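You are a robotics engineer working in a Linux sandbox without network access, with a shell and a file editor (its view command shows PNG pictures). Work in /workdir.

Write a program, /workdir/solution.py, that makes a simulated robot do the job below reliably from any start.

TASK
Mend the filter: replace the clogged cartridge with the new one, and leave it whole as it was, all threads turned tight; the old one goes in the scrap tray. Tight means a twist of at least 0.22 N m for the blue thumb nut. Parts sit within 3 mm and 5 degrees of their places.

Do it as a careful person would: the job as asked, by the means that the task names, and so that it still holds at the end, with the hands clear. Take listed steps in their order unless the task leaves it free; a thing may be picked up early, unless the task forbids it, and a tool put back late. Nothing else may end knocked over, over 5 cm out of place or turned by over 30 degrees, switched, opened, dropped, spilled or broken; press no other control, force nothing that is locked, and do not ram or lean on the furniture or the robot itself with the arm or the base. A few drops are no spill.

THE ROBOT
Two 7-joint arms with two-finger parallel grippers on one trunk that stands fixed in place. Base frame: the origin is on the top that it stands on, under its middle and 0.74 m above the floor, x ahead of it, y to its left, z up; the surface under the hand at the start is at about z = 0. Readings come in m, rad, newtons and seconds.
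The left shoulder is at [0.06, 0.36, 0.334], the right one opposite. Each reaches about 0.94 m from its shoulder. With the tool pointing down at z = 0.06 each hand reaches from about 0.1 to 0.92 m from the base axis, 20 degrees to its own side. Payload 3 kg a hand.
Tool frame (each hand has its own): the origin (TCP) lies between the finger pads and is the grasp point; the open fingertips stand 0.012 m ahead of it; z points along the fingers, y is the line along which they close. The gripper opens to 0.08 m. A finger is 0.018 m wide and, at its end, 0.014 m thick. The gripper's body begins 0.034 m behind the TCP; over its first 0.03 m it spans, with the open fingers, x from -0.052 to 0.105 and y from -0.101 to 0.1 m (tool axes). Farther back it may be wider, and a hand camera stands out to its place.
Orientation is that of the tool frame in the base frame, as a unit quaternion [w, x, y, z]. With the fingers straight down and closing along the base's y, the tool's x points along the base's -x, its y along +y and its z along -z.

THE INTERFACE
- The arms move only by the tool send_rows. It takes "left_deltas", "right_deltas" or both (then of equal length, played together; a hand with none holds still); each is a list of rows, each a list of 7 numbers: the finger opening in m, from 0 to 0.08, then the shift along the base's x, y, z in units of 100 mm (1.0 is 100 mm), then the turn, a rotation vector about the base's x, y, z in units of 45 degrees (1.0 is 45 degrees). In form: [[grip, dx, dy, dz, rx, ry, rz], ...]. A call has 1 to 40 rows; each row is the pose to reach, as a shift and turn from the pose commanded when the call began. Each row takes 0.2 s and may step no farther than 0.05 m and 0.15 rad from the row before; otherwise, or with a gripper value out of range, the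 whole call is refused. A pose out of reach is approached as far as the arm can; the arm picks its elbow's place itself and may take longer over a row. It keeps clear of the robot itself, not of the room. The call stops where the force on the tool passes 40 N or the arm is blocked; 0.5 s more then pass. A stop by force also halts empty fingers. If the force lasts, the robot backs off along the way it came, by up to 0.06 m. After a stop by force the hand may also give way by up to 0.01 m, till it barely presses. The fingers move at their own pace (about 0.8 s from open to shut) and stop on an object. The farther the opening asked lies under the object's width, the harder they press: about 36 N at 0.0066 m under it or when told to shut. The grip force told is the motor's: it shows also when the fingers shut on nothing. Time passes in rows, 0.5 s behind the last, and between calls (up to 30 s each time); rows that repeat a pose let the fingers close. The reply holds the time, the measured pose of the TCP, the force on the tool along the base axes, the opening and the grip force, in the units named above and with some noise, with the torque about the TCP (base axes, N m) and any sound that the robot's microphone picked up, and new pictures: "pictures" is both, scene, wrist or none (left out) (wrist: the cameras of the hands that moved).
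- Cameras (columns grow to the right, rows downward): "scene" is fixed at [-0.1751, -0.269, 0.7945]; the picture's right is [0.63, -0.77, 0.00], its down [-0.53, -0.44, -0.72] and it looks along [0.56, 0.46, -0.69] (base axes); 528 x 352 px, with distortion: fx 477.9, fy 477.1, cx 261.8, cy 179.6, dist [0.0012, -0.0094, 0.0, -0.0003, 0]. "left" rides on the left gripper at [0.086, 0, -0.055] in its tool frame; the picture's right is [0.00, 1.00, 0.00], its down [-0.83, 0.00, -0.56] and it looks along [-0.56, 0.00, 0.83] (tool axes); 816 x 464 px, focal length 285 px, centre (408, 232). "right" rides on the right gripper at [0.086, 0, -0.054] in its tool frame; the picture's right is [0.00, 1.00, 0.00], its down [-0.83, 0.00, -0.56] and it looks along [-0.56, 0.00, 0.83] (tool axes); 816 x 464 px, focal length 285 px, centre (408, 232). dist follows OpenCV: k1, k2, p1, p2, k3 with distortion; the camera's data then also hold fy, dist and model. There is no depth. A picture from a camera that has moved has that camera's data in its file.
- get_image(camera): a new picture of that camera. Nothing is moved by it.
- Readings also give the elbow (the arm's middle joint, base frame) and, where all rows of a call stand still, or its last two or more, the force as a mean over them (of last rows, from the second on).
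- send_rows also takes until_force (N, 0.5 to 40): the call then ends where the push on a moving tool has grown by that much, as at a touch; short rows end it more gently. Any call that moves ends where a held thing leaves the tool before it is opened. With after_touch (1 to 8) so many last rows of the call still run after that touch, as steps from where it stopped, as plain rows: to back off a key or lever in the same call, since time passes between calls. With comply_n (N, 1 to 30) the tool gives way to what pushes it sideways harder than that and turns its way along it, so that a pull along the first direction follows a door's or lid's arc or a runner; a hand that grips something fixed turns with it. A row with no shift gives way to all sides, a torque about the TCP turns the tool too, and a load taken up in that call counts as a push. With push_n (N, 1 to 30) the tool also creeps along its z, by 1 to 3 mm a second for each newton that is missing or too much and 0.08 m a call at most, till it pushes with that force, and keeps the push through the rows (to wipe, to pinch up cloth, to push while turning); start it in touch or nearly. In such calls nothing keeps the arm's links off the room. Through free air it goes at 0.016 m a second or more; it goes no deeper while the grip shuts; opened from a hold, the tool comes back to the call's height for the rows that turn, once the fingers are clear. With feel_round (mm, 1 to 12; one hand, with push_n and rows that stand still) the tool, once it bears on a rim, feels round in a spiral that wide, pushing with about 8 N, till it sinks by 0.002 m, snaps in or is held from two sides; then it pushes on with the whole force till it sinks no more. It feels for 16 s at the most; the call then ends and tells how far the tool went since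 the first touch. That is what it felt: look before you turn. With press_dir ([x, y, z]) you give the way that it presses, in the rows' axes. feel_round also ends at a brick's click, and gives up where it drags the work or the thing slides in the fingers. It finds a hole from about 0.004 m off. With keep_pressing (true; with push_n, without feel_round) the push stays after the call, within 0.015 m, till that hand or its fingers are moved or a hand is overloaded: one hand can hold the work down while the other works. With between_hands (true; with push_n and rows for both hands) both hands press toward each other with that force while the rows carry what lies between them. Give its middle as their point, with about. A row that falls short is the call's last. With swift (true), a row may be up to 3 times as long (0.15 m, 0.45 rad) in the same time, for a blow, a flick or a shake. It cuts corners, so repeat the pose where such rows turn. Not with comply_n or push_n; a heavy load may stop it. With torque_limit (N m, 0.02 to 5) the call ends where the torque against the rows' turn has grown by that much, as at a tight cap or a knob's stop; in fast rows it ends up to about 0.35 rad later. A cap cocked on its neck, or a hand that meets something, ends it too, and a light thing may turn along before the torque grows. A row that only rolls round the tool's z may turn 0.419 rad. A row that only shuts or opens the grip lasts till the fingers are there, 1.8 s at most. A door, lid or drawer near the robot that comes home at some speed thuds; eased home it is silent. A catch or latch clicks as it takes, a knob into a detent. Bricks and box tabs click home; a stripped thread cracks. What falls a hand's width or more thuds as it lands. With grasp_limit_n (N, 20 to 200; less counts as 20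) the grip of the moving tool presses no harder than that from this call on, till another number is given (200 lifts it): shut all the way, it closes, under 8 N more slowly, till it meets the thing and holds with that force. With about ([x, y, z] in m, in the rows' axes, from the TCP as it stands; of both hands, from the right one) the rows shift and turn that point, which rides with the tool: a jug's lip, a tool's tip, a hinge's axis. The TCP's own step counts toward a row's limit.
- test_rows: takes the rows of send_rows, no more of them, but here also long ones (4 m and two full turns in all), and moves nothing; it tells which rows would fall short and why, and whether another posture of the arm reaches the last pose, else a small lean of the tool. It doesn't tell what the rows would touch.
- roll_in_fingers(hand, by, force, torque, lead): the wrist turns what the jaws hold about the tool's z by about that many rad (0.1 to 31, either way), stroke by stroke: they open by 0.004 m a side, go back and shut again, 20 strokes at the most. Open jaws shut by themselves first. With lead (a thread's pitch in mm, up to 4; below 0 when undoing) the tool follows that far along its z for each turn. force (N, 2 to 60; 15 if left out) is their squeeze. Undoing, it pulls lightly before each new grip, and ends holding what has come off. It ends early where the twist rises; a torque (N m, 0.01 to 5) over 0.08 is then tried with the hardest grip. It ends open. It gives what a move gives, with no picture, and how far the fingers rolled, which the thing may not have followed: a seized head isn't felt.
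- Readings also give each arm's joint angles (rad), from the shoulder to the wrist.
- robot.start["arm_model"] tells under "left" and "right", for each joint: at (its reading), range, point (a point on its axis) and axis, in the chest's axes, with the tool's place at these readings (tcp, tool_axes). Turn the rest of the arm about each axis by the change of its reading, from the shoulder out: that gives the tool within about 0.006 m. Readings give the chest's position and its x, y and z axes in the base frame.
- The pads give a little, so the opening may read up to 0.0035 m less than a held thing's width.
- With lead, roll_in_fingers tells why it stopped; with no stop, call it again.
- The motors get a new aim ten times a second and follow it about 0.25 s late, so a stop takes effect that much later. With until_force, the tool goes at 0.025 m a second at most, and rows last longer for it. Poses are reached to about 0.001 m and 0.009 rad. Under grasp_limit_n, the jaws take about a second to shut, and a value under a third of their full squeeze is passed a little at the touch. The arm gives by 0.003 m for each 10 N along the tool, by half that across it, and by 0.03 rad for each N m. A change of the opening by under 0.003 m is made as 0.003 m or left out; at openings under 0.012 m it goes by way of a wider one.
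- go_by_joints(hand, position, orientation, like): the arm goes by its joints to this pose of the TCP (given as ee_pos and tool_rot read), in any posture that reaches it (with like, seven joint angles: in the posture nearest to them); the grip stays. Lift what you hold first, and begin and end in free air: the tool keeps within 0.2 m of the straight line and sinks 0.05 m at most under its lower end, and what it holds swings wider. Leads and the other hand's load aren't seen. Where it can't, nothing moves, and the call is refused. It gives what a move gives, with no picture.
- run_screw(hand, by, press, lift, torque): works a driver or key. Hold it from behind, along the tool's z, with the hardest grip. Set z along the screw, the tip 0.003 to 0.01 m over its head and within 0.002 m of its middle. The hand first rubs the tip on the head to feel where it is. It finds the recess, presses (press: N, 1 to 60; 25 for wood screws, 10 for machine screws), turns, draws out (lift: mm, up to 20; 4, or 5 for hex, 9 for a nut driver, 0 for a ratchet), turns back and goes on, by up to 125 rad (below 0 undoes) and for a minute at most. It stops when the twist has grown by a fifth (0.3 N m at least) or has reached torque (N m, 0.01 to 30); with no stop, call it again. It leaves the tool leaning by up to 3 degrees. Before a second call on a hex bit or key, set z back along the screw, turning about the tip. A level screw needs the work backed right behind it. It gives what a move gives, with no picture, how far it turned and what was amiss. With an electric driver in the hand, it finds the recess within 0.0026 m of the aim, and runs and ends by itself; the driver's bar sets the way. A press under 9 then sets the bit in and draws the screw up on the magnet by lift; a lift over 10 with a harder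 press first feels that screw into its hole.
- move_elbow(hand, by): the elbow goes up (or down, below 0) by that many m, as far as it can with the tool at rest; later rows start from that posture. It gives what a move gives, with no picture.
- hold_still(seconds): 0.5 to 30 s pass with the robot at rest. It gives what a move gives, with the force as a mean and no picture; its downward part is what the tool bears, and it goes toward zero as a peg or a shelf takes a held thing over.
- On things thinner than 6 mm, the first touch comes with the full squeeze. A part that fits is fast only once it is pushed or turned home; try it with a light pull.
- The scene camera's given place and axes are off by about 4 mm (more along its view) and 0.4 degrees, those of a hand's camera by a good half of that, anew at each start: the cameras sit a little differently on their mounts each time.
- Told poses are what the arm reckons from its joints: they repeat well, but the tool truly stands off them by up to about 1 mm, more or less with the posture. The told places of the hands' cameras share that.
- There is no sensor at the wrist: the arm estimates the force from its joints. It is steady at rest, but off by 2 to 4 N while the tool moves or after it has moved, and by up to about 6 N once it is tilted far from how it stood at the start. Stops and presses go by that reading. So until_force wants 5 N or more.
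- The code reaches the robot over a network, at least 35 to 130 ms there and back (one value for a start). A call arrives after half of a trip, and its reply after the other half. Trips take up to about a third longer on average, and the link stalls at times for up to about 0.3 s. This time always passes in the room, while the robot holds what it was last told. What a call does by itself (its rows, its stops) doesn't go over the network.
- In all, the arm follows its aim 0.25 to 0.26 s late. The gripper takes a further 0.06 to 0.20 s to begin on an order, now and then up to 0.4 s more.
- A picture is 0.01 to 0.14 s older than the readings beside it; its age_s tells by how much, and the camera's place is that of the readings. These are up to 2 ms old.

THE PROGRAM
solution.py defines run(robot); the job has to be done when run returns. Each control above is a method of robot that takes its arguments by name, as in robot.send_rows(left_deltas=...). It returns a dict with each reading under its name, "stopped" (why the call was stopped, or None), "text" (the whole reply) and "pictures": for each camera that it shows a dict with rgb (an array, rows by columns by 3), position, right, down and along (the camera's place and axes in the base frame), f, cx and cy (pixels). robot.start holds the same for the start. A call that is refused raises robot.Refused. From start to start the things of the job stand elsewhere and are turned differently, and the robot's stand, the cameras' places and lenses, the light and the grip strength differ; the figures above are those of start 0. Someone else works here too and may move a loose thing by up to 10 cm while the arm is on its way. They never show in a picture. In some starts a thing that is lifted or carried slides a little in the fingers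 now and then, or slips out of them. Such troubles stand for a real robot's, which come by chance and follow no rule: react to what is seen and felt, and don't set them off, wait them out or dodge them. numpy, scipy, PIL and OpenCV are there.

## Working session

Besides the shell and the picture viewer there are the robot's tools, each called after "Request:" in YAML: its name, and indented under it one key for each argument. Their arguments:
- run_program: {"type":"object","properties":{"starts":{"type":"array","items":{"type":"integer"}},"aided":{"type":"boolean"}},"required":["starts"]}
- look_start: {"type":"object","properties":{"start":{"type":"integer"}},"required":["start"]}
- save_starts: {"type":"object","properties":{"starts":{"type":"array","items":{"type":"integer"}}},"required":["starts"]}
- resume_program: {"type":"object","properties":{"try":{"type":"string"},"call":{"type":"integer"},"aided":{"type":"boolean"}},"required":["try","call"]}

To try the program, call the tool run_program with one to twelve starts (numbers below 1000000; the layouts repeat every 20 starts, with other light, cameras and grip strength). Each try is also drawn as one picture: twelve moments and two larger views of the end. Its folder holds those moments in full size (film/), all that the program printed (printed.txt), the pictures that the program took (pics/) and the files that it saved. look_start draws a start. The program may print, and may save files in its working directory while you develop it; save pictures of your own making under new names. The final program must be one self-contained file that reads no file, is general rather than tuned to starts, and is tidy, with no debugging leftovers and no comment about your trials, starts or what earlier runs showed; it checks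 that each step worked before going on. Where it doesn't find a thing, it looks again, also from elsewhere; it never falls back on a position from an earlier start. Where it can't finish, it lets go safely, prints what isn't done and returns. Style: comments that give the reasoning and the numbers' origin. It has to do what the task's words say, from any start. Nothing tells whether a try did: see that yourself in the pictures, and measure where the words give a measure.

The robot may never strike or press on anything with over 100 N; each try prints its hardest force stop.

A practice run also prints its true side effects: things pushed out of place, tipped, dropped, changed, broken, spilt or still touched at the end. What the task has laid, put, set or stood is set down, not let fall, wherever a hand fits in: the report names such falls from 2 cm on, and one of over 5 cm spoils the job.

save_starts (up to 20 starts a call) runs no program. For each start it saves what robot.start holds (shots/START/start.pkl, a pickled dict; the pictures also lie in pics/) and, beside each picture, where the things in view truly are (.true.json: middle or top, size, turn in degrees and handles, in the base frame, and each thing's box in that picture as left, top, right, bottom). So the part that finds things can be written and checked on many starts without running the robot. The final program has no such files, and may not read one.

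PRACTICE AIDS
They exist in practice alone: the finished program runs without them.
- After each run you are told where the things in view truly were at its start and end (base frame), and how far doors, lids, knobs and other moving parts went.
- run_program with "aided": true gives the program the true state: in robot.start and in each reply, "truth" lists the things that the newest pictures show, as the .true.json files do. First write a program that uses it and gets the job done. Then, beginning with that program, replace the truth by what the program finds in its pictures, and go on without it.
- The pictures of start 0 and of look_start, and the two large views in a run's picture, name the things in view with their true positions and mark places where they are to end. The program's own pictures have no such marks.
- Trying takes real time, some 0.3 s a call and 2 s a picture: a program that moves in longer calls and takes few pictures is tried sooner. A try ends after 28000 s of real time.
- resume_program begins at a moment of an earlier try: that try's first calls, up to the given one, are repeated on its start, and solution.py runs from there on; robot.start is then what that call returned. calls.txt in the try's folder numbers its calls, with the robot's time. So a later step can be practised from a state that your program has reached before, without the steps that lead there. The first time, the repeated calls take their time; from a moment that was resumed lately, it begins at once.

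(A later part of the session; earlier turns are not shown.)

```bash
cd /workdir && ls -la . dev && wc -l dev/p*.py && cat dev/p1.py
```

```text
.:
total 96
drwxr-xr-x  7 agent agent  4096 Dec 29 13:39 .
drwxr-xr-x 22 root  root   4096 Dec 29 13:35 ..
drwxr-xr-x  2 agent agent  4096 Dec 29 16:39 dev
drwxr-xr-x  2 agent agent  4096 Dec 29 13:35 pics
drwxr-xr-x 35 agent agent  4096 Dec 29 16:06 runs
drwxr-xr-x 22 agent agent  4096 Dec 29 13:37 shots
-rw-r--r--  1 agent agent 67577 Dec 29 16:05 solution.py
drwxr-xr-x  3 agent agent  4096 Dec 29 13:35 start0

dev:
total 17132
drwxr-xr-x 2 agent agent    4096 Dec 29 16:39 .
drwxr-xr-x 7 agent agent    4096 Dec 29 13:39 ..
-rw-r--r-- 1 agent agent  328723 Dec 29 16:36 a.png
-rw-r--r-- 1 agent agent 2967901 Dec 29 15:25 b.png
-rw-r--r-- 1 agent agent    1275 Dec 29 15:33 cal.pkl
-rw-r--r-- 1 agent agent    1889 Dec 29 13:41 common.py
-rw-r--r-- 1 agent agent    5330 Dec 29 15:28 core0.py
-rw-r--r-- 1 agent agent    1108 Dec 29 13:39 e1.py
-rw-r--r-- 1 agent agent     500 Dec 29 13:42 e2.py
-rw-r--r-- 1 agent agent    1534 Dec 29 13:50 e3.py
-rw-r--r-- 1 agent agent    1336 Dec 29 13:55 e4.py
-rw-r--r-- 1 agent agent     846 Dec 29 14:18 e5.py
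-rw-r--r-- 1 agent agent    5258 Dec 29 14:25 e6.py
-rw-r--r-- 1 agent agent    1902 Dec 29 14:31 e7.py
-rw-r--r-- 1 agent agent    1813 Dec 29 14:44 e8.py
-rw-r--r-- 1 agent agent   11932 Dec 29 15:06 e9.py
-rw-r--r-- 1 agent agent     375 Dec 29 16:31 h1.py
-rw-r--r-- 1 agent agent    1032 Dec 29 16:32 h2.py
-rw-r--r-- 1 agent agent     509 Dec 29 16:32 h3.py
-rw-r--r-- 1 agent agent     443 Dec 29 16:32 h4.py
-rw-r--r-- 1 agent agent    1127 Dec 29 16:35 h5.py
-rw-r--r-- 1 agent agent     554 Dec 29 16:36 h6.py
-rwxr-xr-x 1 agent agent     258 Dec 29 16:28 lg.sh
-rw-r--r-- 1 agent agent    2483 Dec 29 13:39 lib0.py
-rw-r--r-- 1 agent agent    3658 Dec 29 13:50 lib1.py
-rw-r--r-- 1 agent agent 4386283 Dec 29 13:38 m_left.png
-rw-r--r-- 1 agent agent 4465167 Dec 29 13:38 m_right.png
-rw-r--r-- 1 agent agent 5065754 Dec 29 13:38 m_scene.png
-rw-r--r-- 1 agent agent      93 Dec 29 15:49 mk.sh
-rw-r--r-- 1 agent agent   14575 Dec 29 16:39 o1.py
-rw-r--r-- 1 agent agent   15772 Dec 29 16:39 o2.py
-rw-r--r-- 1 agent agent   32692 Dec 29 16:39 o3.py
-rw-r--r-- 1 agent agent   15280 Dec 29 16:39 p1.py
-rw-r--r-- 1 agent agent   18981 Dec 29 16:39 p2.py
-rw-r--r-- 1 agent agent   32692 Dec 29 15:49 p3.py
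-rw-r--r-- 1 agent agent    1283 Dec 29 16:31 slides.py
-rw-r--r-- 1 agent agent    1289 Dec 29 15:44 t1.py
-rw-r--r-- 1 agent agent     397 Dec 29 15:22 v1.py
-rw-r--r-- 1 agent agent     537 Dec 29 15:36 v10.py
-rw-r--r-- 1 agent agent    1291 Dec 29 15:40 v11.py
-rw-r--r-- 1 agent agent    1153 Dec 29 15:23 v2.py
-rw-r--r-- 1 agent agent    1544 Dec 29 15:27 v3.py
-rw-r--r-- 1 agent agent    1576 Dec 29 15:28 v4.py
-rw-r--r-- 1 agent agent    1259 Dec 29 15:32 v5.py
-rw-r--r-- 1 agent agent     688 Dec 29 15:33 v6.py
-rw-r--r-- 1 agent agent    1057 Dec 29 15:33 v7.py
-rw-r--r-- 1 agent agent    1161 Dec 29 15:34 v8.py
-rw-r--r-- 1 agent agent    1329 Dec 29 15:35 v9.py
-rw-r--r-- 1 agent agent    1725 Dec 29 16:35 vt.py
-rw-r--r-- 1 agent agent    2959 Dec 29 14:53 wrap.py
-rw-r--r-- 1 agent agent    4538 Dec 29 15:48 wrap2.py
  303 dev/p1.py
  373 dev/p2.py
  683 dev/p3.py
 1359 total
"""Mend the water filter: take it apart, swap the cartridge, build it up again and tighten the nut.

The right hand does the work. Every thing is found by fitting its outline to the edges in the
hand camera's pictures, and every step is checked by sight or by touch before the next begins.
Lengths are in m, angles in rad, places in the base frame.
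"""
from collections import namedtuple
from copy import copy

import cv2
import numpy as np
from scipy.spatial.transform import Rotation

UP = np.array([0., 0., 1.])

# ---------------------------------------------------------------- the things
# Sizes were measured in calibrated pictures. Heights count from the table, where z = 0.
BOARD_HALF, BOARD_TOP = (.135, .31), .009
TRAY_HALF, TRAY_FLOOR, TRAY_RIM = (.065, .065), .013, .039
BASE_HALF, BASE_TOP = (.055, .075), .0225          # the filter head's base plate
CUP = [(.035, BASE_TOP), (.035, .065)]             # its blue cup, as (radius, height)
ROD_RADIUS, ROD_TOP = .004, .174                   # its threaded rod

# seat: the height of the part's foot in the whole filter.
# depth: how far under its top the TCP holds it. The finger tips, 0.012 m ahead, stay off what is below.
# tilt: the tool's best tilt. The rod, 0.037 m proud of a cartridge, would keep an upright hand
#   from taking more than 7 mm of it between the pads.
# profile: its rims, as (radius, height over its foot).
# marks: circles on its end faces, as (radius, height, the way that the face looks).
# tint: the range of its ln(red / blue).
Part = namedtuple('Part', 'name radius height seat depth tilt profile marks tint')
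CARTRIDGE = (.0205, .078, .059, .012, np.radians(37.5),
             ((.0205, 0), (.0205, .004), (.0205, .074), (.0205, .078)), ((.0077, .078, 1), (.0077, 0, -1)))
OLD = Part('clogged cartridge', *CARTRIDGE, (.25, 9))
NEW = Part('new cartridge', *CARTRIDGE, (-.35, .3))
PLATE = Part('pressure plate', .019, .012, .137, -.0015, 0, ((.0189, .0006), (.0189, .012)),
             ((.0042, .012, 1), (.0042, 0, -1)), (.4, 9))
DOME = Part('dome', .029, .097, .059, .010, 0, ((.0292, 0), (.0292, .093), (.0254, .097)),
            ((.0047, .097, 1),), (-.6, .6))
NUT = Part('thumb nut', .018, .016, .156, .002, 0, ((.0174, .0052), (.0174, .016)),
           ((.0041, .016, 1), (.0041, 0, -1), (.0075, 0, -1)), (-9, -.2))
ONE_WAY = (DOME, NUT)    # the others are the same at both ends


def unit(v):
    return v / np.maximum(np.linalg.norm(v, axis=-1, keepdims=True), 1e-9)


def grid(*axes):
    """All combinations of the given values, one to a row."""
    return np.stack(np.meshgrid(*axes, indexing='ij'), -1).reshape(-1, len(axes))


def standing(part, xy, level):
    """A part's pose is its middle and its axis, which points to its top."""
    return np.r_[xy[:2], level + part.height / 2, UP]


def plan_axes(yaw):
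    """The level axes of a thing that is turned by yaw."""
    c, s = np.cos(yaw), np.sin(yaw)
    return np.stack([c, s, 0 * c], -1), np.stack([-s, c, 0 * c], -1)


def within(xy, place, half, margin=0.):
    """Whether points lie inside the rectangle at place = (x, y, yaw), by the margin."""
    local = (xy[..., :2] - place[:2]) @ np.array(plan_axes(place[2]))[:, :2].T
    return np.all(np.abs(local) < np.array(half) - margin, -1)


# ---------------------------------------------------------------- outlines
# An outline is (points, tangents, which points face the eye). Leading axes count guesses.
def turned_outline(profile, marks, foot, axis, eye, count):
    """The rims and the two contour lines of a convex body of revolution."""
    foot, axis = foot[..., None, :], axis[..., None, :]
    high = np.sum((eye - foot) * axis, -1, keepdims=True)
    side = eye - foot - high * axis
    far = np.linalg.norm(side, axis=-1, keepdims=True) + 1e-9
    front = side / far
    flank = np.cross(axis, front)
    pieces = []

    def circle(radius, height, n):
        angle = (np.arange(n)[:, None] + .5) * 2 * np.pi / n
        cos, sin = np.cos(angle), np.sin(angle)
        points = foot + height * axis + radius * (cos * front + sin * flank)
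        return points, cos * flank - sin * front, far * cos - radius, high - height + 0 * cos

    corners = [(0, profile[0][1]), *profile, (0, profile[-1][1])]
    for below, rim, above in zip(corners, corners[1:], corners[2:]):
        points, tangents, out, up = circle(*rim, count)
        faces = [(b[1] - a[1]) * out > (b[0] - a[0]) * up for a, b in ((below, rim), (rim, above))]
        pieces.append((points, tangents, faces[0] | faces[1]))
        radius, length = rim[0], above[1] - rim[1]
        n = round(count * length / radius / 8) if above[0] == radius else 0
        heights = rim[1] + length * (np.arange(n)[:, None] + .5) / max(n, 1)
        cos = np.minimum(radius / far, 1)
        for sin in (np.sqrt(1 - cos ** 2), -np.sqrt(1 - cos ** 2)):
            points = foot + heights * axis + radius * (cos * front + sin * flank)
            pieces.append((points, axis + 0 * points, far + 0 * heights > radius))
    for radius, height, way in marks:
        points, tangents, _, up = circle(radius, height, count // 3)
        pieces.append((points, tangents, way * up > 0))
    points, tangents, shown = (np.concatenate(column, -2) for column in zip(*pieces))
    return points, tangents, shown[..., 0]


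def rectangle_outline(place, half, height, count):
    middle = (place * [1, 1, 0] + height * UP)[..., None, :]
    u, v = plan_axes(place[..., 2:])
    along = np.linspace(-.9, .9, count)[:, None]
    points = [middle + along * half[0] * u + side * half[1] * v for side in (-1, 1)]
    points += [middle + side * half[0] * u + along * half[1] * v for side in (-1, 1)]
    points = np.concatenate(points, -2)
    tangents = np.repeat(np.concatenate([u, u, v, v], -2), count, -2)
    return points, tangents, np.ones(points.shape[:-1], bool)


def part_model(part):
    def model(pose, eye, count):
        axis = unit(pose[..., 3:])
        return turned_outline(part.profile, part.marks, pose[..., :3] - axis * part.height / 2, axis, eye, count)
    return model


def head_model(*parts):
    """The filter head at (x, y, yaw), with these parts seated on it."""
    def model(place, eye, count):
        foot = place * [1, 1, 0]
        axis = UP + 0 * foot
        pieces = [rectangle_outline(place, BASE_HALF, BASE_TOP, count // 2),
                  turned_outline(CUP, (), foot, axis, eye, count)]
        pieces += [turned_outline(p.profile, (), foot + p.seat * UP, axis, eye, count) for p in parts]
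        points, tangents, shown = zip(*pieces)
        return np.concatenate(points, -2), np.concatenate(tangents, -2), np.concatenate(shown, -1)
    return model


def board_model(place, eye, count):
    return rectangle_outline(place, BOARD_HALF, BOARD_TOP, count)


def tray_model(place, eye, count):
    return rectangle_outline(place, TRAY_HALF, TRAY_RIM, count // 2)


# ---------------------------------------------------------------- pictures
CAMERA_PLACE = np.array([.0856, 0, -.0546])                                   # in the tool frame
CAMERA_AXES = np.array([[0, -.8274, -.5617], [1, 0, 0], [0, -.5617, .8274]])    # right, down, along


class View:
    """A picture of the hand camera. mount corrects the camera's place and axes (6 numbers).

    The camera's told place stands off the told TCP by a shift of its own, of up to 1.5 mm.
    It is the TCP that has to meet the things, so the camera's place is reckoned from that.
    """

    def __init__(self, picture, tcp, opening, mount):
        self.picture, self.tcp = picture, tcp
        self.tool = np.column_stack([picture[key] for key in ('right', 'down', 'along')]) @ CAMERA_AXES.T
        self.centre = np.array([picture['cx'], picture['cy']]) - .5
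        self.remount(mount)
        # Ratios of colours hardly change in the arm's shadow, so they count for more than
        # brightness. The 20 keeps the grain of dark pixels down.
        red, green, blue = np.moveaxis(np.log(picture['rgb'].astype(np.float32) + 20), 2, 0)
        self.tints = red - blue
        tone = cv2.GaussianBlur(np.dstack([.2 * (red + green + blue), red - green, green - blue]), (0, 0), .9)
        self.slopes = cv2.Scharr(tone, -1, 1, 0) / 32, cv2.Scharr(tone, -1, 0, 1) / 32
        self.grain = float(np.median(np.linalg.norm(np.dstack(self.slopes), axis=2)))
        self.free = np.zeros(red.shape, np.uint8)
        self.free[2:-2, 2:-2] = 1
        # The fingers, as (distance from the pad's face, z) in the tool frame.
        finger = ((.0005, .013), (.016, .013), (.0005, -.012), (.04, -.04), (.012, -.04))
        for side in (-1, 1):
            corners = [(x, side * (opening / 2 + y), z) for x in (-.011, .011) for y, z in finger]
            self.hide(tcp + np.array(corners) @ self.tool.T)

    def remount(self, mount):
        self.eye = self.tcp + self.tool @ (CAMERA_PLACE + mount[:3])
        self.axes = self.tool @ CAMERA_AXES @ Rotation.from_rotvec(mount[3:]).as_matrix()

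    def pixels(self, points):
        local = (points - self.eye) @ self.axes
        return local[..., :2] / np.maximum(local[..., 2:], .005) * self.picture['f'] + self.centre

    def cells(self, pixels):
        rows, columns = self.free.shape
        return (np.clip(pixels[..., 1] + .5, 0, rows - 1).astype(int),
                np.clip(pixels[..., 0] + .5, 0, columns - 1).astype(int))

    def patch(self, points):
        """The pixels that the convex hull of these points covers."""
        mask = np.zeros_like(self.free)
        return cv2.fillConvexPoly(mask, cv2.convexHull(self.pixels(points).round().astype(np.int32)), 1) > 0

    def hide(self, points):
        self.free[self.patch(points)] = 0

    def tint(self, points):
        inside = self.tints[self.patch(points) & (self.free > 0)]
        return float(np.median(inside)) if inside.size else np.nan

    def trace(self, points, tangents):
        """An outline's pixels and its normals in the picture."""
        pixels = self.pixels(points)
        return pixels, unit(self.pixels(points + tangents * 1e-3) - pixels)[..., ::-1] * [1, -1]

    def directions(self, blur):
        """Each pixel's edge direction, as (cos, sin) of twice its angle; grain averages out to 0."""
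        xx, yy, xy = (np.sum(self.slopes[i] * self.slopes[j], 2) for i, j in ((0, 0), (1, 1), (0, 1)))
        field = np.dstack([xx - yy, 2 * xy]) / (xx + yy + (3 * self.grain) ** 2)[..., None]
        return cv2.GaussianBlur(field, (0, 0), blur)

    def edges(self, pixels, normals, reach):
        """How far along each normal the best edge lies, and how clear it is (0 to 1)."""
        offsets = np.arange(-reach - .5, reach + .51, .5)
        normals = normals[:, None]
        tangents = normals[..., ::-1] * [1, -1]
        dx = dy = 0
        for shift in (-1.5, 0, 1.5):
            at = (pixels[:, None] + offsets[:, None] * normals + shift * tangents).astype(np.float32)
            dx = dx + cv2.remap(self.slopes[0], at, None, cv2.INTER_LINEAR) / 3
            dy = dy + cv2.remap(self.slopes[1], at, None, cv2.INTER_LINEAR) / 3
        across, along = (np.linalg.norm(dx * d[..., :1] + dy * d[..., 1:], axis=2) for d in (normals, tangents))
        before, here, after = across[:, :-2], across[:, 1:-1], across[:, 2:]
        peak = (here >= before) & (here > after)
        # An edge that runs more than 27 degrees (1 in 2) off the outline is another thing's.
        clear = peak * np.maximum(here ** 2 - 4 * along[:, 1:-1] ** 2, 0) / (here ** 2 + (2 * self.grain) ** 2)
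        exact = offsets[1:-1] + peak * .25 * (after - before) / np.maximum(2 * here - before - after, 1e-9)
        best = np.arange(len(pixels)), np.argmax(clear * np.sqrt(here) * np.exp(-(offsets[1:-1] / reach) ** 2), 1)
        return exact[best], clear[best]


def scan(view, model, guesses, blur, keep):
    """The few guesses, unlike each other, whose outlines run best along the picture's edges."""
    field, scores = view.directions(blur), []
    for chunk in np.array_split(guesses, 1 + len(guesses) // 500):
        points, tangents, shown = model(chunk, view.eye, 16)
        pixels, normals = view.trace(points, tangents)
        cells = view.cells(pixels)
        seen, edge = shown & (view.free[cells] > 0), field[cells]
        nx, ny = normals[..., 0], normals[..., 1]
        match = edge[..., 0] * (nx * nx - ny * ny) + edge[..., 1] * 2 * nx * ny
        scores.append(np.sum(match * seen, 1) / np.maximum(seen.sum(1), .7 * shown.sum(1) + 1))
    scores, best = np.concatenate(scores), []
    while len(best) < keep and scores.max() > 0:
        best.append(guesses[scores.argmax()])
        scores[np.linalg.norm(guesses[:, :3] - best[-1][:3], axis=1) < .009] = 0
    return best


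def refine(views, model, guess, spread, reaches=(5, 3, 2, 1.5), free_mount=False):
    """Pull an outline onto the nearest edges, by robust least squares.

    spread says how far each number of the guess may be off, reaches how many pixels each round
    looks. With free_mount the last 6 numbers are the camera's mount. Returns the numbers and the
    fit's quality: the share of the outline that lies on a clear edge.
    """
    guess, spread = np.array(guess, float), np.array(spread, float)
    x, nudges = guess, np.diag(spread) / 100

    def outline(x, view):
        if free_mount:
            view.remount(x[-6:])
        return model(x[:-6] if free_mount else x, view.eye, 48)

    for reach in reaches:
        table, total = [], 0
        for view in views:
            moved = np.array([view.pixels(outline(x + nudge, view)[0]) for nudge in nudges])
            points, tangents, shown = outline(x, view)
            pixels, normals = view.trace(points, tangents)
            seen = shown & (view.free[view.cells(pixels)] > 0)
            total += shown.sum()
            if seen.any():
                slopes = np.sum((moved - pixels) * normals, 2).T * 100
                table.append(np.column_stack([slopes[seen], *view.edges(pixels[seen], normals[seen], reach)]))
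        if not table:
            return x, 0.
        table = np.vstack(table)
        slopes, gaps, clear = table[:, :-2], table[:, -2], table[:, -1]
        step = np.zeros(len(x))
        for tolerance in (reach, reach / 2, reach / 3, reach / 3, reach / 3):
            weighted = slopes.T * clear / (1 + ((gaps - slopes @ step) / tolerance) ** 2) ** 2
            step = np.linalg.solve(weighted @ slopes + np.eye(len(x)), weighted @ gaps + (guess - x) / spread)
        x = x + step * spread
    return x, float(clear @ np.exp(-(gaps - slopes @ step) ** 2 / 2) / max(len(gaps), .6 * total))


def best_fit(views, model, guesses, spread):
    fits = [refine(views, model, guess, spread) for guess in guesses]
    return max(fits, key=lambda fit: fit[1], default=(None, 0.))


def hull(part, pose, shrink=1.):
    """Points on a part's side and axis, 0.02 m apart at the most."""
    axis = unit(pose[3:])
    across = unit(np.cross(axis, UP if abs(axis[2]) < .9 else [1., 0, 0]))
    angle = np.arange(12)[:, None] * np.pi / 6
    ring = np.vstack([np.cos(angle) * across + np.sin(angle) * np.cross(axis, across), np.zeros(3)])
    along = np.linspace(-.5, .5, 2 + int(part.height / .02))[:, None, None] * part.height * axis
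    return pose[:3] + shrink * (along + part.radius * ring).reshape(-1, 3)
```

```bash
cd /workdir && cat dev/p2.py
```

```text
# ---------------------------------------------------------------- the hand's shape and reach
SHOULDERS = {'left': np.array([.06, .36, .334]), 'right': np.array([.06, -.36, .334])}
OPEN = .08
DOWN = np.diag([-1., 1., -1.])         # the tool's axes with the fingers straight down
WRIST_STOPS = (-3.648, 2.077)          # the last joint's range, from the arm model
YAWS = np.radians(np.arange(-180, 180, 15))


class Setback(Exception):
    """A step didn't work out. The job takes stock and goes on from what it finds."""


class Blocked(Setback):
    """The arm met something, or a pose was out of its reach."""


def wrap(angle):
    return (angle + np.pi) % (2 * np.pi) - np.pi


def bearing(point, side='right'):
    out = point[..., :2] - SHOULDERS[side][:2]
    return np.arctan2(out[..., 1], out[..., 0])


def within_arm(point, nearest, farthest):
    """The place on the line from the right shoulder to a point that is nearest to it within that span."""
    shoulder = SHOULDERS['right'][:2]
    return shoulder + unit(point[:2] - shoulder) * np.clip(np.hypot(*(point[:2] - shoulder)), nearest, farthest)


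def tool_axes(yaw, tilt=0., sway=0.):
    """Fingers down, tilted about their closing line (camera side up), swayed across it, then turned."""
    yaw, tilt, sway = np.broadcast_arrays(yaw, tilt, sway)
    lean = Rotation.from_rotvec(np.stack([sway, tilt, 0 * yaw], -1))
    return (Rotation.from_rotvec(yaw[..., None] * UP) * lean).as_matrix() @ DOWN


def tool_angles(axes):
    """The inverse of tool_axes: (yaw, tilt, sway)."""
    whole = Rotation.from_matrix(axes @ DOWN)
    yaw = wrap(2 * np.arctan2(*whole.as_quat().T[2:]))
    sway, tilt, _ = (Rotation.from_rotvec(-yaw[..., None] * UP) * whole).as_rotvec().T
    return np.array([yaw, tilt, sway])


def in_base(hold, tcp, axes):
    """A pose that is given in the tool frame, in the base frame."""
    return np.concatenate([tcp + hold[..., :3] @ axes.T, hold[..., 3:] @ axes.T], -1)


def in_tool(pose, tcp, axes):
    return np.r_[(pose[:3] - tcp) @ axes, pose[3:] @ axes]


def hand_boxes(opening):
    """The finger pads, the fingers and the gripper's body, as corners (low, high) in the tool frame."""
    half = opening / 2
    return np.array([[(-.009, -half - .016, -.012), (.009, half + .016, .012)],
                     [(-.012, -half - .032, -.034), (.012, half + .032, -.012)],
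                     [(-.052, -.101, -.26), (.105, .101, -.034)]])


def hand_corners(opening):
    return np.vstack([grid(*box.T) for box in hand_boxes(opening)])


def wrist_place(tcp, axes, side):
    """The wrist lies 0.207 m behind the TCP and 0.088 m off the tool's axis (arm model)."""
    along = axes[..., 2]
    back = SHOULDERS[side] - tcp
    return tcp - .207 * along + .088 * unit(back - np.sum(back * along, -1, keepdims=True) * along)


def reachable(tcp, axes, side):
    """Whether the arm can hold these poses, and lift the hand from there to above the rod."""
    wrists = [wrist_place(tcp + lift * UP, axes, side) for lift in (0, .08, .16)]
    spans = np.linalg.norm(np.array(wrists) - SHOULDERS[side], axis=-1)
    # The elbow's stops leave the wrist 0.235 to 0.69 m from the shoulder. The last joint stands
    # at the bearing less the yaw, give or take 0.5 rad.
    middle, half_range = np.mean(WRIST_STOPS), np.ptp(WRIST_STOPS) / 2
    off_middle = np.abs(wrap(bearing(tcp, side) - tool_angles(axes)[0] - middle))
    return (np.min(spans, 0) > .235) & (np.max(spans, 0) < .692) & (off_middle < half_range - .5)


class Arm:
    """One arm: its latest readings, and the pose that it was last sent to (aim, aim_axes)."""

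    def __init__(self, robot, side):
        self.robot, self.side, self.grip = robot, side, OPEN
        self.read(robot.start)
        self.aim, self.aim_axes = self.tcp, self.axes

    def read(self, reply):
        def value(name):
            return np.array(reply[f'{self.side}_{name}'], float)

        self.tcp = value('ee_pos')
        self.axes = Rotation.from_quat(np.roll(value('tool_rot'), -1)).as_matrix()
        self.force, self.torque = value('contact_force'), value('torque')
        self.opening, self.wrist = float(value('gripper_width')), value('joint angles')[6]

    def send(self, shifts, turns, **options):
        """Send rows. Returns whether they ended at a touch or twist that the options watch for."""
        rows = np.column_stack([np.full(len(shifts), self.grip), np.divide(shifts, .1), np.divide(turns, np.pi / 4)])
        try:
            reply = self.robot.send_rows(**{f'{self.side}_deltas': rows.tolist()}, pictures='none', **options)
        except self.robot.Refused as why:
            raise Blocked(why)
        self.read(reply)
        stop = reply['stopped'] or ''
        if 'asked' in stop and 'until_force' in options and np.abs(turns).max() < .02:
            way = unit(shifts[-1])    # after a touch the aim stays on the rows' line
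            self.aim = self.aim + way * ((self.tcp - self.aim) @ way)
        elif stop or 'push_n' in options:
            self.aim, self.aim_axes = self.tcp, self.axes
        else:
            self.aim = self.aim + shifts[-1]
            self.aim_axes = Rotation.from_rotvec(turns[-1]).as_matrix() @ self.aim_axes
        if 'left the tool' in stop or self.grip == 0 and self.is_empty():
            raise Setback('the fingers are empty')
        if stop and not options:
            raise Blocked(stop)
        return bool(stop)

    def is_empty(self):
        return self.opening < .02    # the narrowest part is 0.033 m wide

    def move(self, tcp, axes=None, step=.035, rest=0, **options):
        """Go straight to a pose, by step a row. Returns whether a touch ended the move."""
        start, angles = self.aim, tool_angles(self.aim_axes)
        change = np.zeros(3) if axes is None else wrap(tool_angles(axes) - angles)
        if abs(change[0]) > .3:    # turn the long way round where the short way meets the wrist's stop
            wrist = self.wrist + wrap(bearing(tcp, self.side) - bearing(start, self.side)) - change[0]
            middle = np.mean(WRIST_STOPS)
            change[0] += 2 * np.pi * np.round((wrist - middle) / (2 * np.pi))
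        count = int(np.ceil(max(np.linalg.norm(tcp - start) / step, np.linalg.norm(change) / .12, 1)))
        shares = np.minimum(np.arange(1, count + rest + 1) / count, 1)
        rows = 40 if np.linalg.norm(change) < 2.8 else 23    # a call's turn stays under half a turn
        for part in np.array_split(shares[:, None], -(-len(shares) // rows)):
            turns = Rotation.from_matrix(tool_axes(*(angles + change * part).T) @ self.aim_axes.T).as_rotvec()
            if self.send(start + (tcp - start) * part - self.aim, turns, **options):
                return True
        return False

    def go(self, tcp, axes=None, **options):
        """A move through free air, which has to arrive."""
        if self.move(tcp, axes, **options):
            raise Blocked('the hand met something on its way')
        astray = Rotation.from_matrix(self.axes @ self.aim_axes.T).magnitude()
        if np.linalg.norm(self.tcp - tcp) > .008 or astray > .06:
            self.aim, self.aim_axes = self.tcp, self.axes
            raise Blocked('the arm fell short')

    def rise(self, height, **options):
        self.go(np.r_[self.aim[:2], height], **options)

    def lower(self, tcp):
        """Go down among the things. Watching the force keeps the speed under 0.025 m/s."""
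        self.go(tcp, step=.005, until_force=10)

    def lower_exactly(self, tcp):
        """Friction in the joints leaves the tool up to 1 mm off its aim. Make up for that on the
        last 8 mm, while still going down, since a joint that turns back sticks anew."""
        axes = self.aim_axes
        self.lower(tcp + .008 * UP)
        for height in (.004, 0):
            self.aim = np.r_[(self.aim[:2] + 2 * self.tcp[:2]) / 3, self.aim[2]]
            self.aim_axes = Rotation.from_matrix([self.aim_axes, self.axes]).mean().as_matrix()
            self.go(tcp + height * UP, axes, step=.002, until_force=10)

    def roll(self, angle, rise=0., pace=.41, **options):
        """Turn the upright tool about its own axis, anticlockwise as seen from above."""
        count = int(np.ceil(abs(angle) / pace)) or 1
        shares = np.arange(1, count + 1)[:, None] / count
        return self.send(shares * rise * UP, shares * -angle * self.aim_axes[:, 2], **options)

    def jaws(self, opening):
        self.grip = min(opening, OPEN)
        self.send(np.zeros((1, 3)), np.zeros((1, 3)))


# ---------------------------------------------------------------- what stands where
class Bench:
    """What has been seen: the board, tray and head as (x, y, yaw), and the parts' poses."""

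    def __init__(self):
        self.board = self.tray = self.head = None
        self.stack = [OLD, PLATE, DOME, NUT]    # the parts on the rod, from the lowest up
        self.poses = {}                         # has no entry for a part that is held or missing
        self.spoilt = []                        # plans that the arm could not carry out

    def move_head(self, place):
        self.head = place
        for part in self.stack:
            self.poses.setdefault(part, standing(part, place, part.seat))[:2] = place[:2]

    def take(self, part):
        """Strike a part off. Returns where it was."""
        self.stack = [other for other in self.stack if other is not part]
        return self.poses.pop(part)

    def without(self, part):
        """The bench as it will be once that part is lifted."""
        other = copy(self)
        other.poses = dict(self.poses)
        other.take(part)
        return other

    def loose_parts(self):
        return [part for part in self.poses if part not in self.stack]

    def level(self, xy):
        """The height of what a thing would rest on at these places."""
        inside = [within(xy, *area) for area in
                  ((self.head, BASE_HALF), (self.tray, TRAY_HALF), (self.board, BOARD_HALF))]
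        return np.select(inside, [BASE_TOP, TRAY_FLOOR, BOARD_TOP], 0.)

    def resting(self, part, pose):
        """The nearest pose in which a part stands on an end or lies on its side."""
        if abs(unit(pose[3:])[2]) > .6:
            return np.r_[pose[:2], self.level(pose) + part.height / 2, np.sign(pose[5]) * UP]
        return np.r_[pose[:2], self.level(pose) + part.radius, unit(pose[3:] * [1, 1, 0])]

    def head_shapes(self):
        """The head's base plate, pipes, cup and rod, each as the points of a convex shape."""
        pipes = [rectangle_outline(self.head, (.012, .075), height, 8)[0] for height in (.03, .055)]
        return [rectangle_outline(self.head, BASE_HALF, BASE_TOP, 12)[0], np.vstack(pipes),
                post(self.head, *CUP[1]), post(self.head, ROD_RADIUS, ROD_TOP)]

    def obstacles(self, without=(), at_rod=False):
        """Points on all that the hand has to miss. At the rod, a part's grip depth keeps it off that."""
        at_rod = at_rod or any(part in self.stack for part in without)
        shapes = self.head_shapes()[:3 if at_rod else 4]
        shapes += [hull(part, pose) for part, pose in self.poses.items()
                   if part not in without and not (at_rod and part in self.stack)]
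        # The robot keeps its hands about 0.12 m from the axes of the arms' pedestals.
        shapes += [post(shoulder, .125, .06) + .07 * UP for shoulder in SHOULDERS.values()]
        return np.vstack(shapes + [rectangle_outline(self.tray, TRAY_HALF, TRAY_RIM, 12)[0]])

    def room(self, tcp, axes, opening, obstacles, side='right'):
        """The hand's least clearance at each of these poses; below 0 where it can't be."""
        corners = tcp[:, None] + hand_corners(opening) @ axes.swapaxes(1, 2)
        x, y, z = np.moveaxis(corners, 2, 0)
        wrist = wrist_place(tcp, axes, side)
        # The leaflet leans back from 0.17 m behind the board's middle, up to the wall at 0.36 m;
        # another wall may stand at y = -0.52. The wrist's housing is 0.075 m in radius.
        behind = self.board[0] + np.minimum(.17 + .7 * z, .36) - x
        above = z - self.level(corners)
        room = np.min([behind.min(1), y.min(1) + .52, 2 * above[:, 8:].min(1), wrist[:, 2] - .1], 0)
        room[(above.min(1) < .0005) | ~reachable(tcp, axes, side)] = -1
        for plan in self.spoilt:    # within 0.03 m and 22 degrees, a pose would fare no better
            room[(np.linalg.norm(tcp - plan.tcp, axis=1) < .03) & (np.sum(axes * plan.axes, (1, 2)) > 2.85)] = -1
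        for rows in np.array_split(np.flatnonzero(room > 0), 1 + len(room) // 200):
            local = (obstacles - tcp[rows, None]) @ axes[rows]
            gaps = [np.linalg.norm(local - np.clip(local, *box), axis=2) for box in hand_boxes(opening)]
            gaps.append(np.linalg.norm(obstacles - wrist[rows, None], axis=2) - .075)
            room[rows] = np.minimum(room[rows], np.min(gaps, (0, 2), initial=1))
        return room

    def in_tray(self, part):
        if part not in self.poses or self.tray is None:
            return False
        points = hull(part, self.poses[part])
        return within(points, self.tray, TRAY_HALF, -.002).all() and points[:, 2].min() < TRAY_FLOOR + .008


def post(xy, radius, height):
    """Points on an upright cylinder that stands on the table."""
    return hull(NUT._replace(radius=radius, height=height), np.r_[xy[:2], height / 2, UP])


# ---------------------------------------------------------------- planning
# A hold is a part's pose in the tool frame. The fingers always close across the part's axis.
Plan = namedtuple('Plan', 'tcp axes')
TILTS = np.radians(np.arange(-90, 91, 7.5))
MOST_TILT = np.radians(64)    # beyond that the wrist comes down on the table
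LEAST_ROOM = .003             # the pictures and the arm are each good to about 1 mm
AMPLE_ROOM = .025
END_GRIP = .012               # how far from its end a long part is held when it lies
UPRIGHT, LYING, UPTURNED = range(3)


def gape(part):
    """The opening with which the fingers go round a part."""
    return min(OPEN, 2 * part.radius + .022)


def upright_tilt(hold):
    """The tool's tilt at which a held part stands upright."""
    return np.arctan2(hold[3], -hold[5])


def fits_over_rod(hold):
    """Whether a part that is held so can go on the rod, with the head in the camera's view."""
    return np.radians(-20) < upright_tilt(hold) < np.radians(48)


def grip_depth(part, tilt):
    """The part's depth, or less where the rod's tip would come within 1.5 mm of the gripper's body."""
    proud = ROD_TOP - part.seat - part.height
    return np.minimum(part.depth, (.0325 - ROD_RADIUS * np.abs(np.sin(tilt))) / np.maximum(np.cos(tilt), .1) - proud)


def lowest(points, axes):
    """The height over the TCP of the lowest of some points that ride with the tool."""
    return (axes[..., 2, :] @ points.T).min(-1)


def grasps(bench, part, obstacles):
    """All the grips of a part for which the hand has room, best first, as (plan, hold)."""
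    pose, options = bench.poses[part], []
    spin, lean = grid(YAWS, TILTS).T
    for axis in (pose[3:], -pose[3:]):
        stands = axis[2] > .9
        across = unit(np.cross(axis, [1., 0, 0] if abs(axis[2]) > .9 else UP))
        axes = np.column_stack([np.cross(across, axis), across, axis]) @ tool_axes(spin, lean)
        along = part.height / 2 - grip_depth(part, lean) if stands else max(0, part.height / 2 - END_GRIP) + 0 * lean
        usable = axes[:, 2, 2] < -np.cos(MOST_TILT)
        tcp, axes = (pose[:3] + along[:, None] * axis)[usable], axes[usable]
        # Tilted fingers reach lower: grip that much higher, by 5 mm at the most.
        tips = tcp[:, 2] + lowest(hand_corners(gape(part))[:8], axes)
        tcp[:, 2] += np.clip(hull(part, pose)[:, 2].min() + .0015 - tips, 0, .005)
        room = bench.room(tcp, axes, gape(part), obstacles)
        yaw, tilt, sway = tool_angles(axes)
        awkward = .002 * np.abs(yaw) + .02 * np.sqrt(np.hypot(tilt - part.tilt * stands, 2 * sway))
        seen = np.r_[pose[:3], pose[3:] if part in ONE_WAY else axis]
        options += [(min(room[i], AMPLE_ROOM) - awkward[i], Plan(tcp[i], axes[i]), in_tool(seen, tcp[i], axes[i]))
                    for i in np.flatnonzero(room > LEAST_ROOM)]
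    return [option[1:] for option in sorted(options, key=lambda option: -option[0])]


def placement(bench, part, hold, stance=UPRIGHT, into_tray=False, keep_clear=(), side='right'):
    """The best plan for setting a held part down in that stance, or None."""
    tilt = min(wrap(upright_tilt(hold) + np.array([-1, 1]) * stance * np.pi / 2), key=abs)
    if part.height < part.radius and stance == UPRIGHT and tilt < np.radians(95):
        tilt = min(tilt, np.pi / 4)    # a flat part that is let go on its edge, at a slant, tips over flat
    if abs(tilt) > MOST_TILT:
        return None
    area, half, level = (bench.tray, TRAY_HALF, TRAY_FLOOR) if into_tray else (bench.board, BOARD_HALF, BOARD_TOP)
    extent = (np.hypot(part.radius, part.height / 2) if stance == LYING else part.radius) + .014
    offsets = grid(*(np.arange(-(n := (h - extent) // .012), n + 1) * .012 for h in half))
    spots = area[:2] + offsets @ np.array(plan_axes(area[2]))[:, :2]
    obstacles = bench.obstacles()
    gaps = np.linalg.norm(spots[:, None] - np.vstack([obstacles, *keep_clear])[:, :2], axis=2).min(1) - extent
    free = (bench.level(spots) == level) & (gaps > 0)
    if not free.any():
        return None
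    index, yaw = grid(np.flatnonzero(free), YAWS).T
    spots, gaps = spots[index.astype(int)], gaps[index.astype(int)]
    axes = tool_axes(yaw, tilt)
    foot = np.minimum(lowest(hull(part, hold), axes), lowest(hand_corners(OPEN)[:8], axes) - .001)
    tcp = np.column_stack([spots - (axes @ hold[:3])[:, :2], level - foot])
    room = bench.room(tcp, axes, gape(part), obstacles, side)
    if side == 'left':    # the right hand has to fetch it from there
        room = np.minimum(room, bench.room(tcp, axes, gape(part), obstacles))
    if stance == LYING and not into_tray:    # it is laid down so that it can be stood up next
        top = axes @ hold[3:]
        grip = tcp + axes @ hold[:3] + top * max(0, part.height / 2 - END_GRIP)
        leaning = tool_axes(np.arctan2(top[:, 1], top[:, 0]), np.pi / 4)
        room = np.minimum(room, bench.room(grip + .003 * UP, leaning, gape(part), obstacles))
    home = bench.tray if into_tray else bench.head
    score = np.minimum(np.minimum(room, gaps), AMPLE_ROOM) - .002 * np.abs(yaw) - .03 * np.hypot(*(spots - home[:2]).T)
    score -= .1 * np.maximum(spots[:, 0] - bench.board[0] - .06, 0)    # rather not next to the leaflet
    best = np.argmax(np.where(room > LEAST_ROOM, score, -1))
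    return Plan(tcp[best], axes[best]) if room[best] > LEAST_ROOM else None


def footprint(plan):
    """Points that cover the hand's body at a pose."""
    return plan.tcp + grid(np.linspace(-.052, .105, 7), np.linspace(-.1, .1, 9), [-.034]) @ plan.axes.T
```

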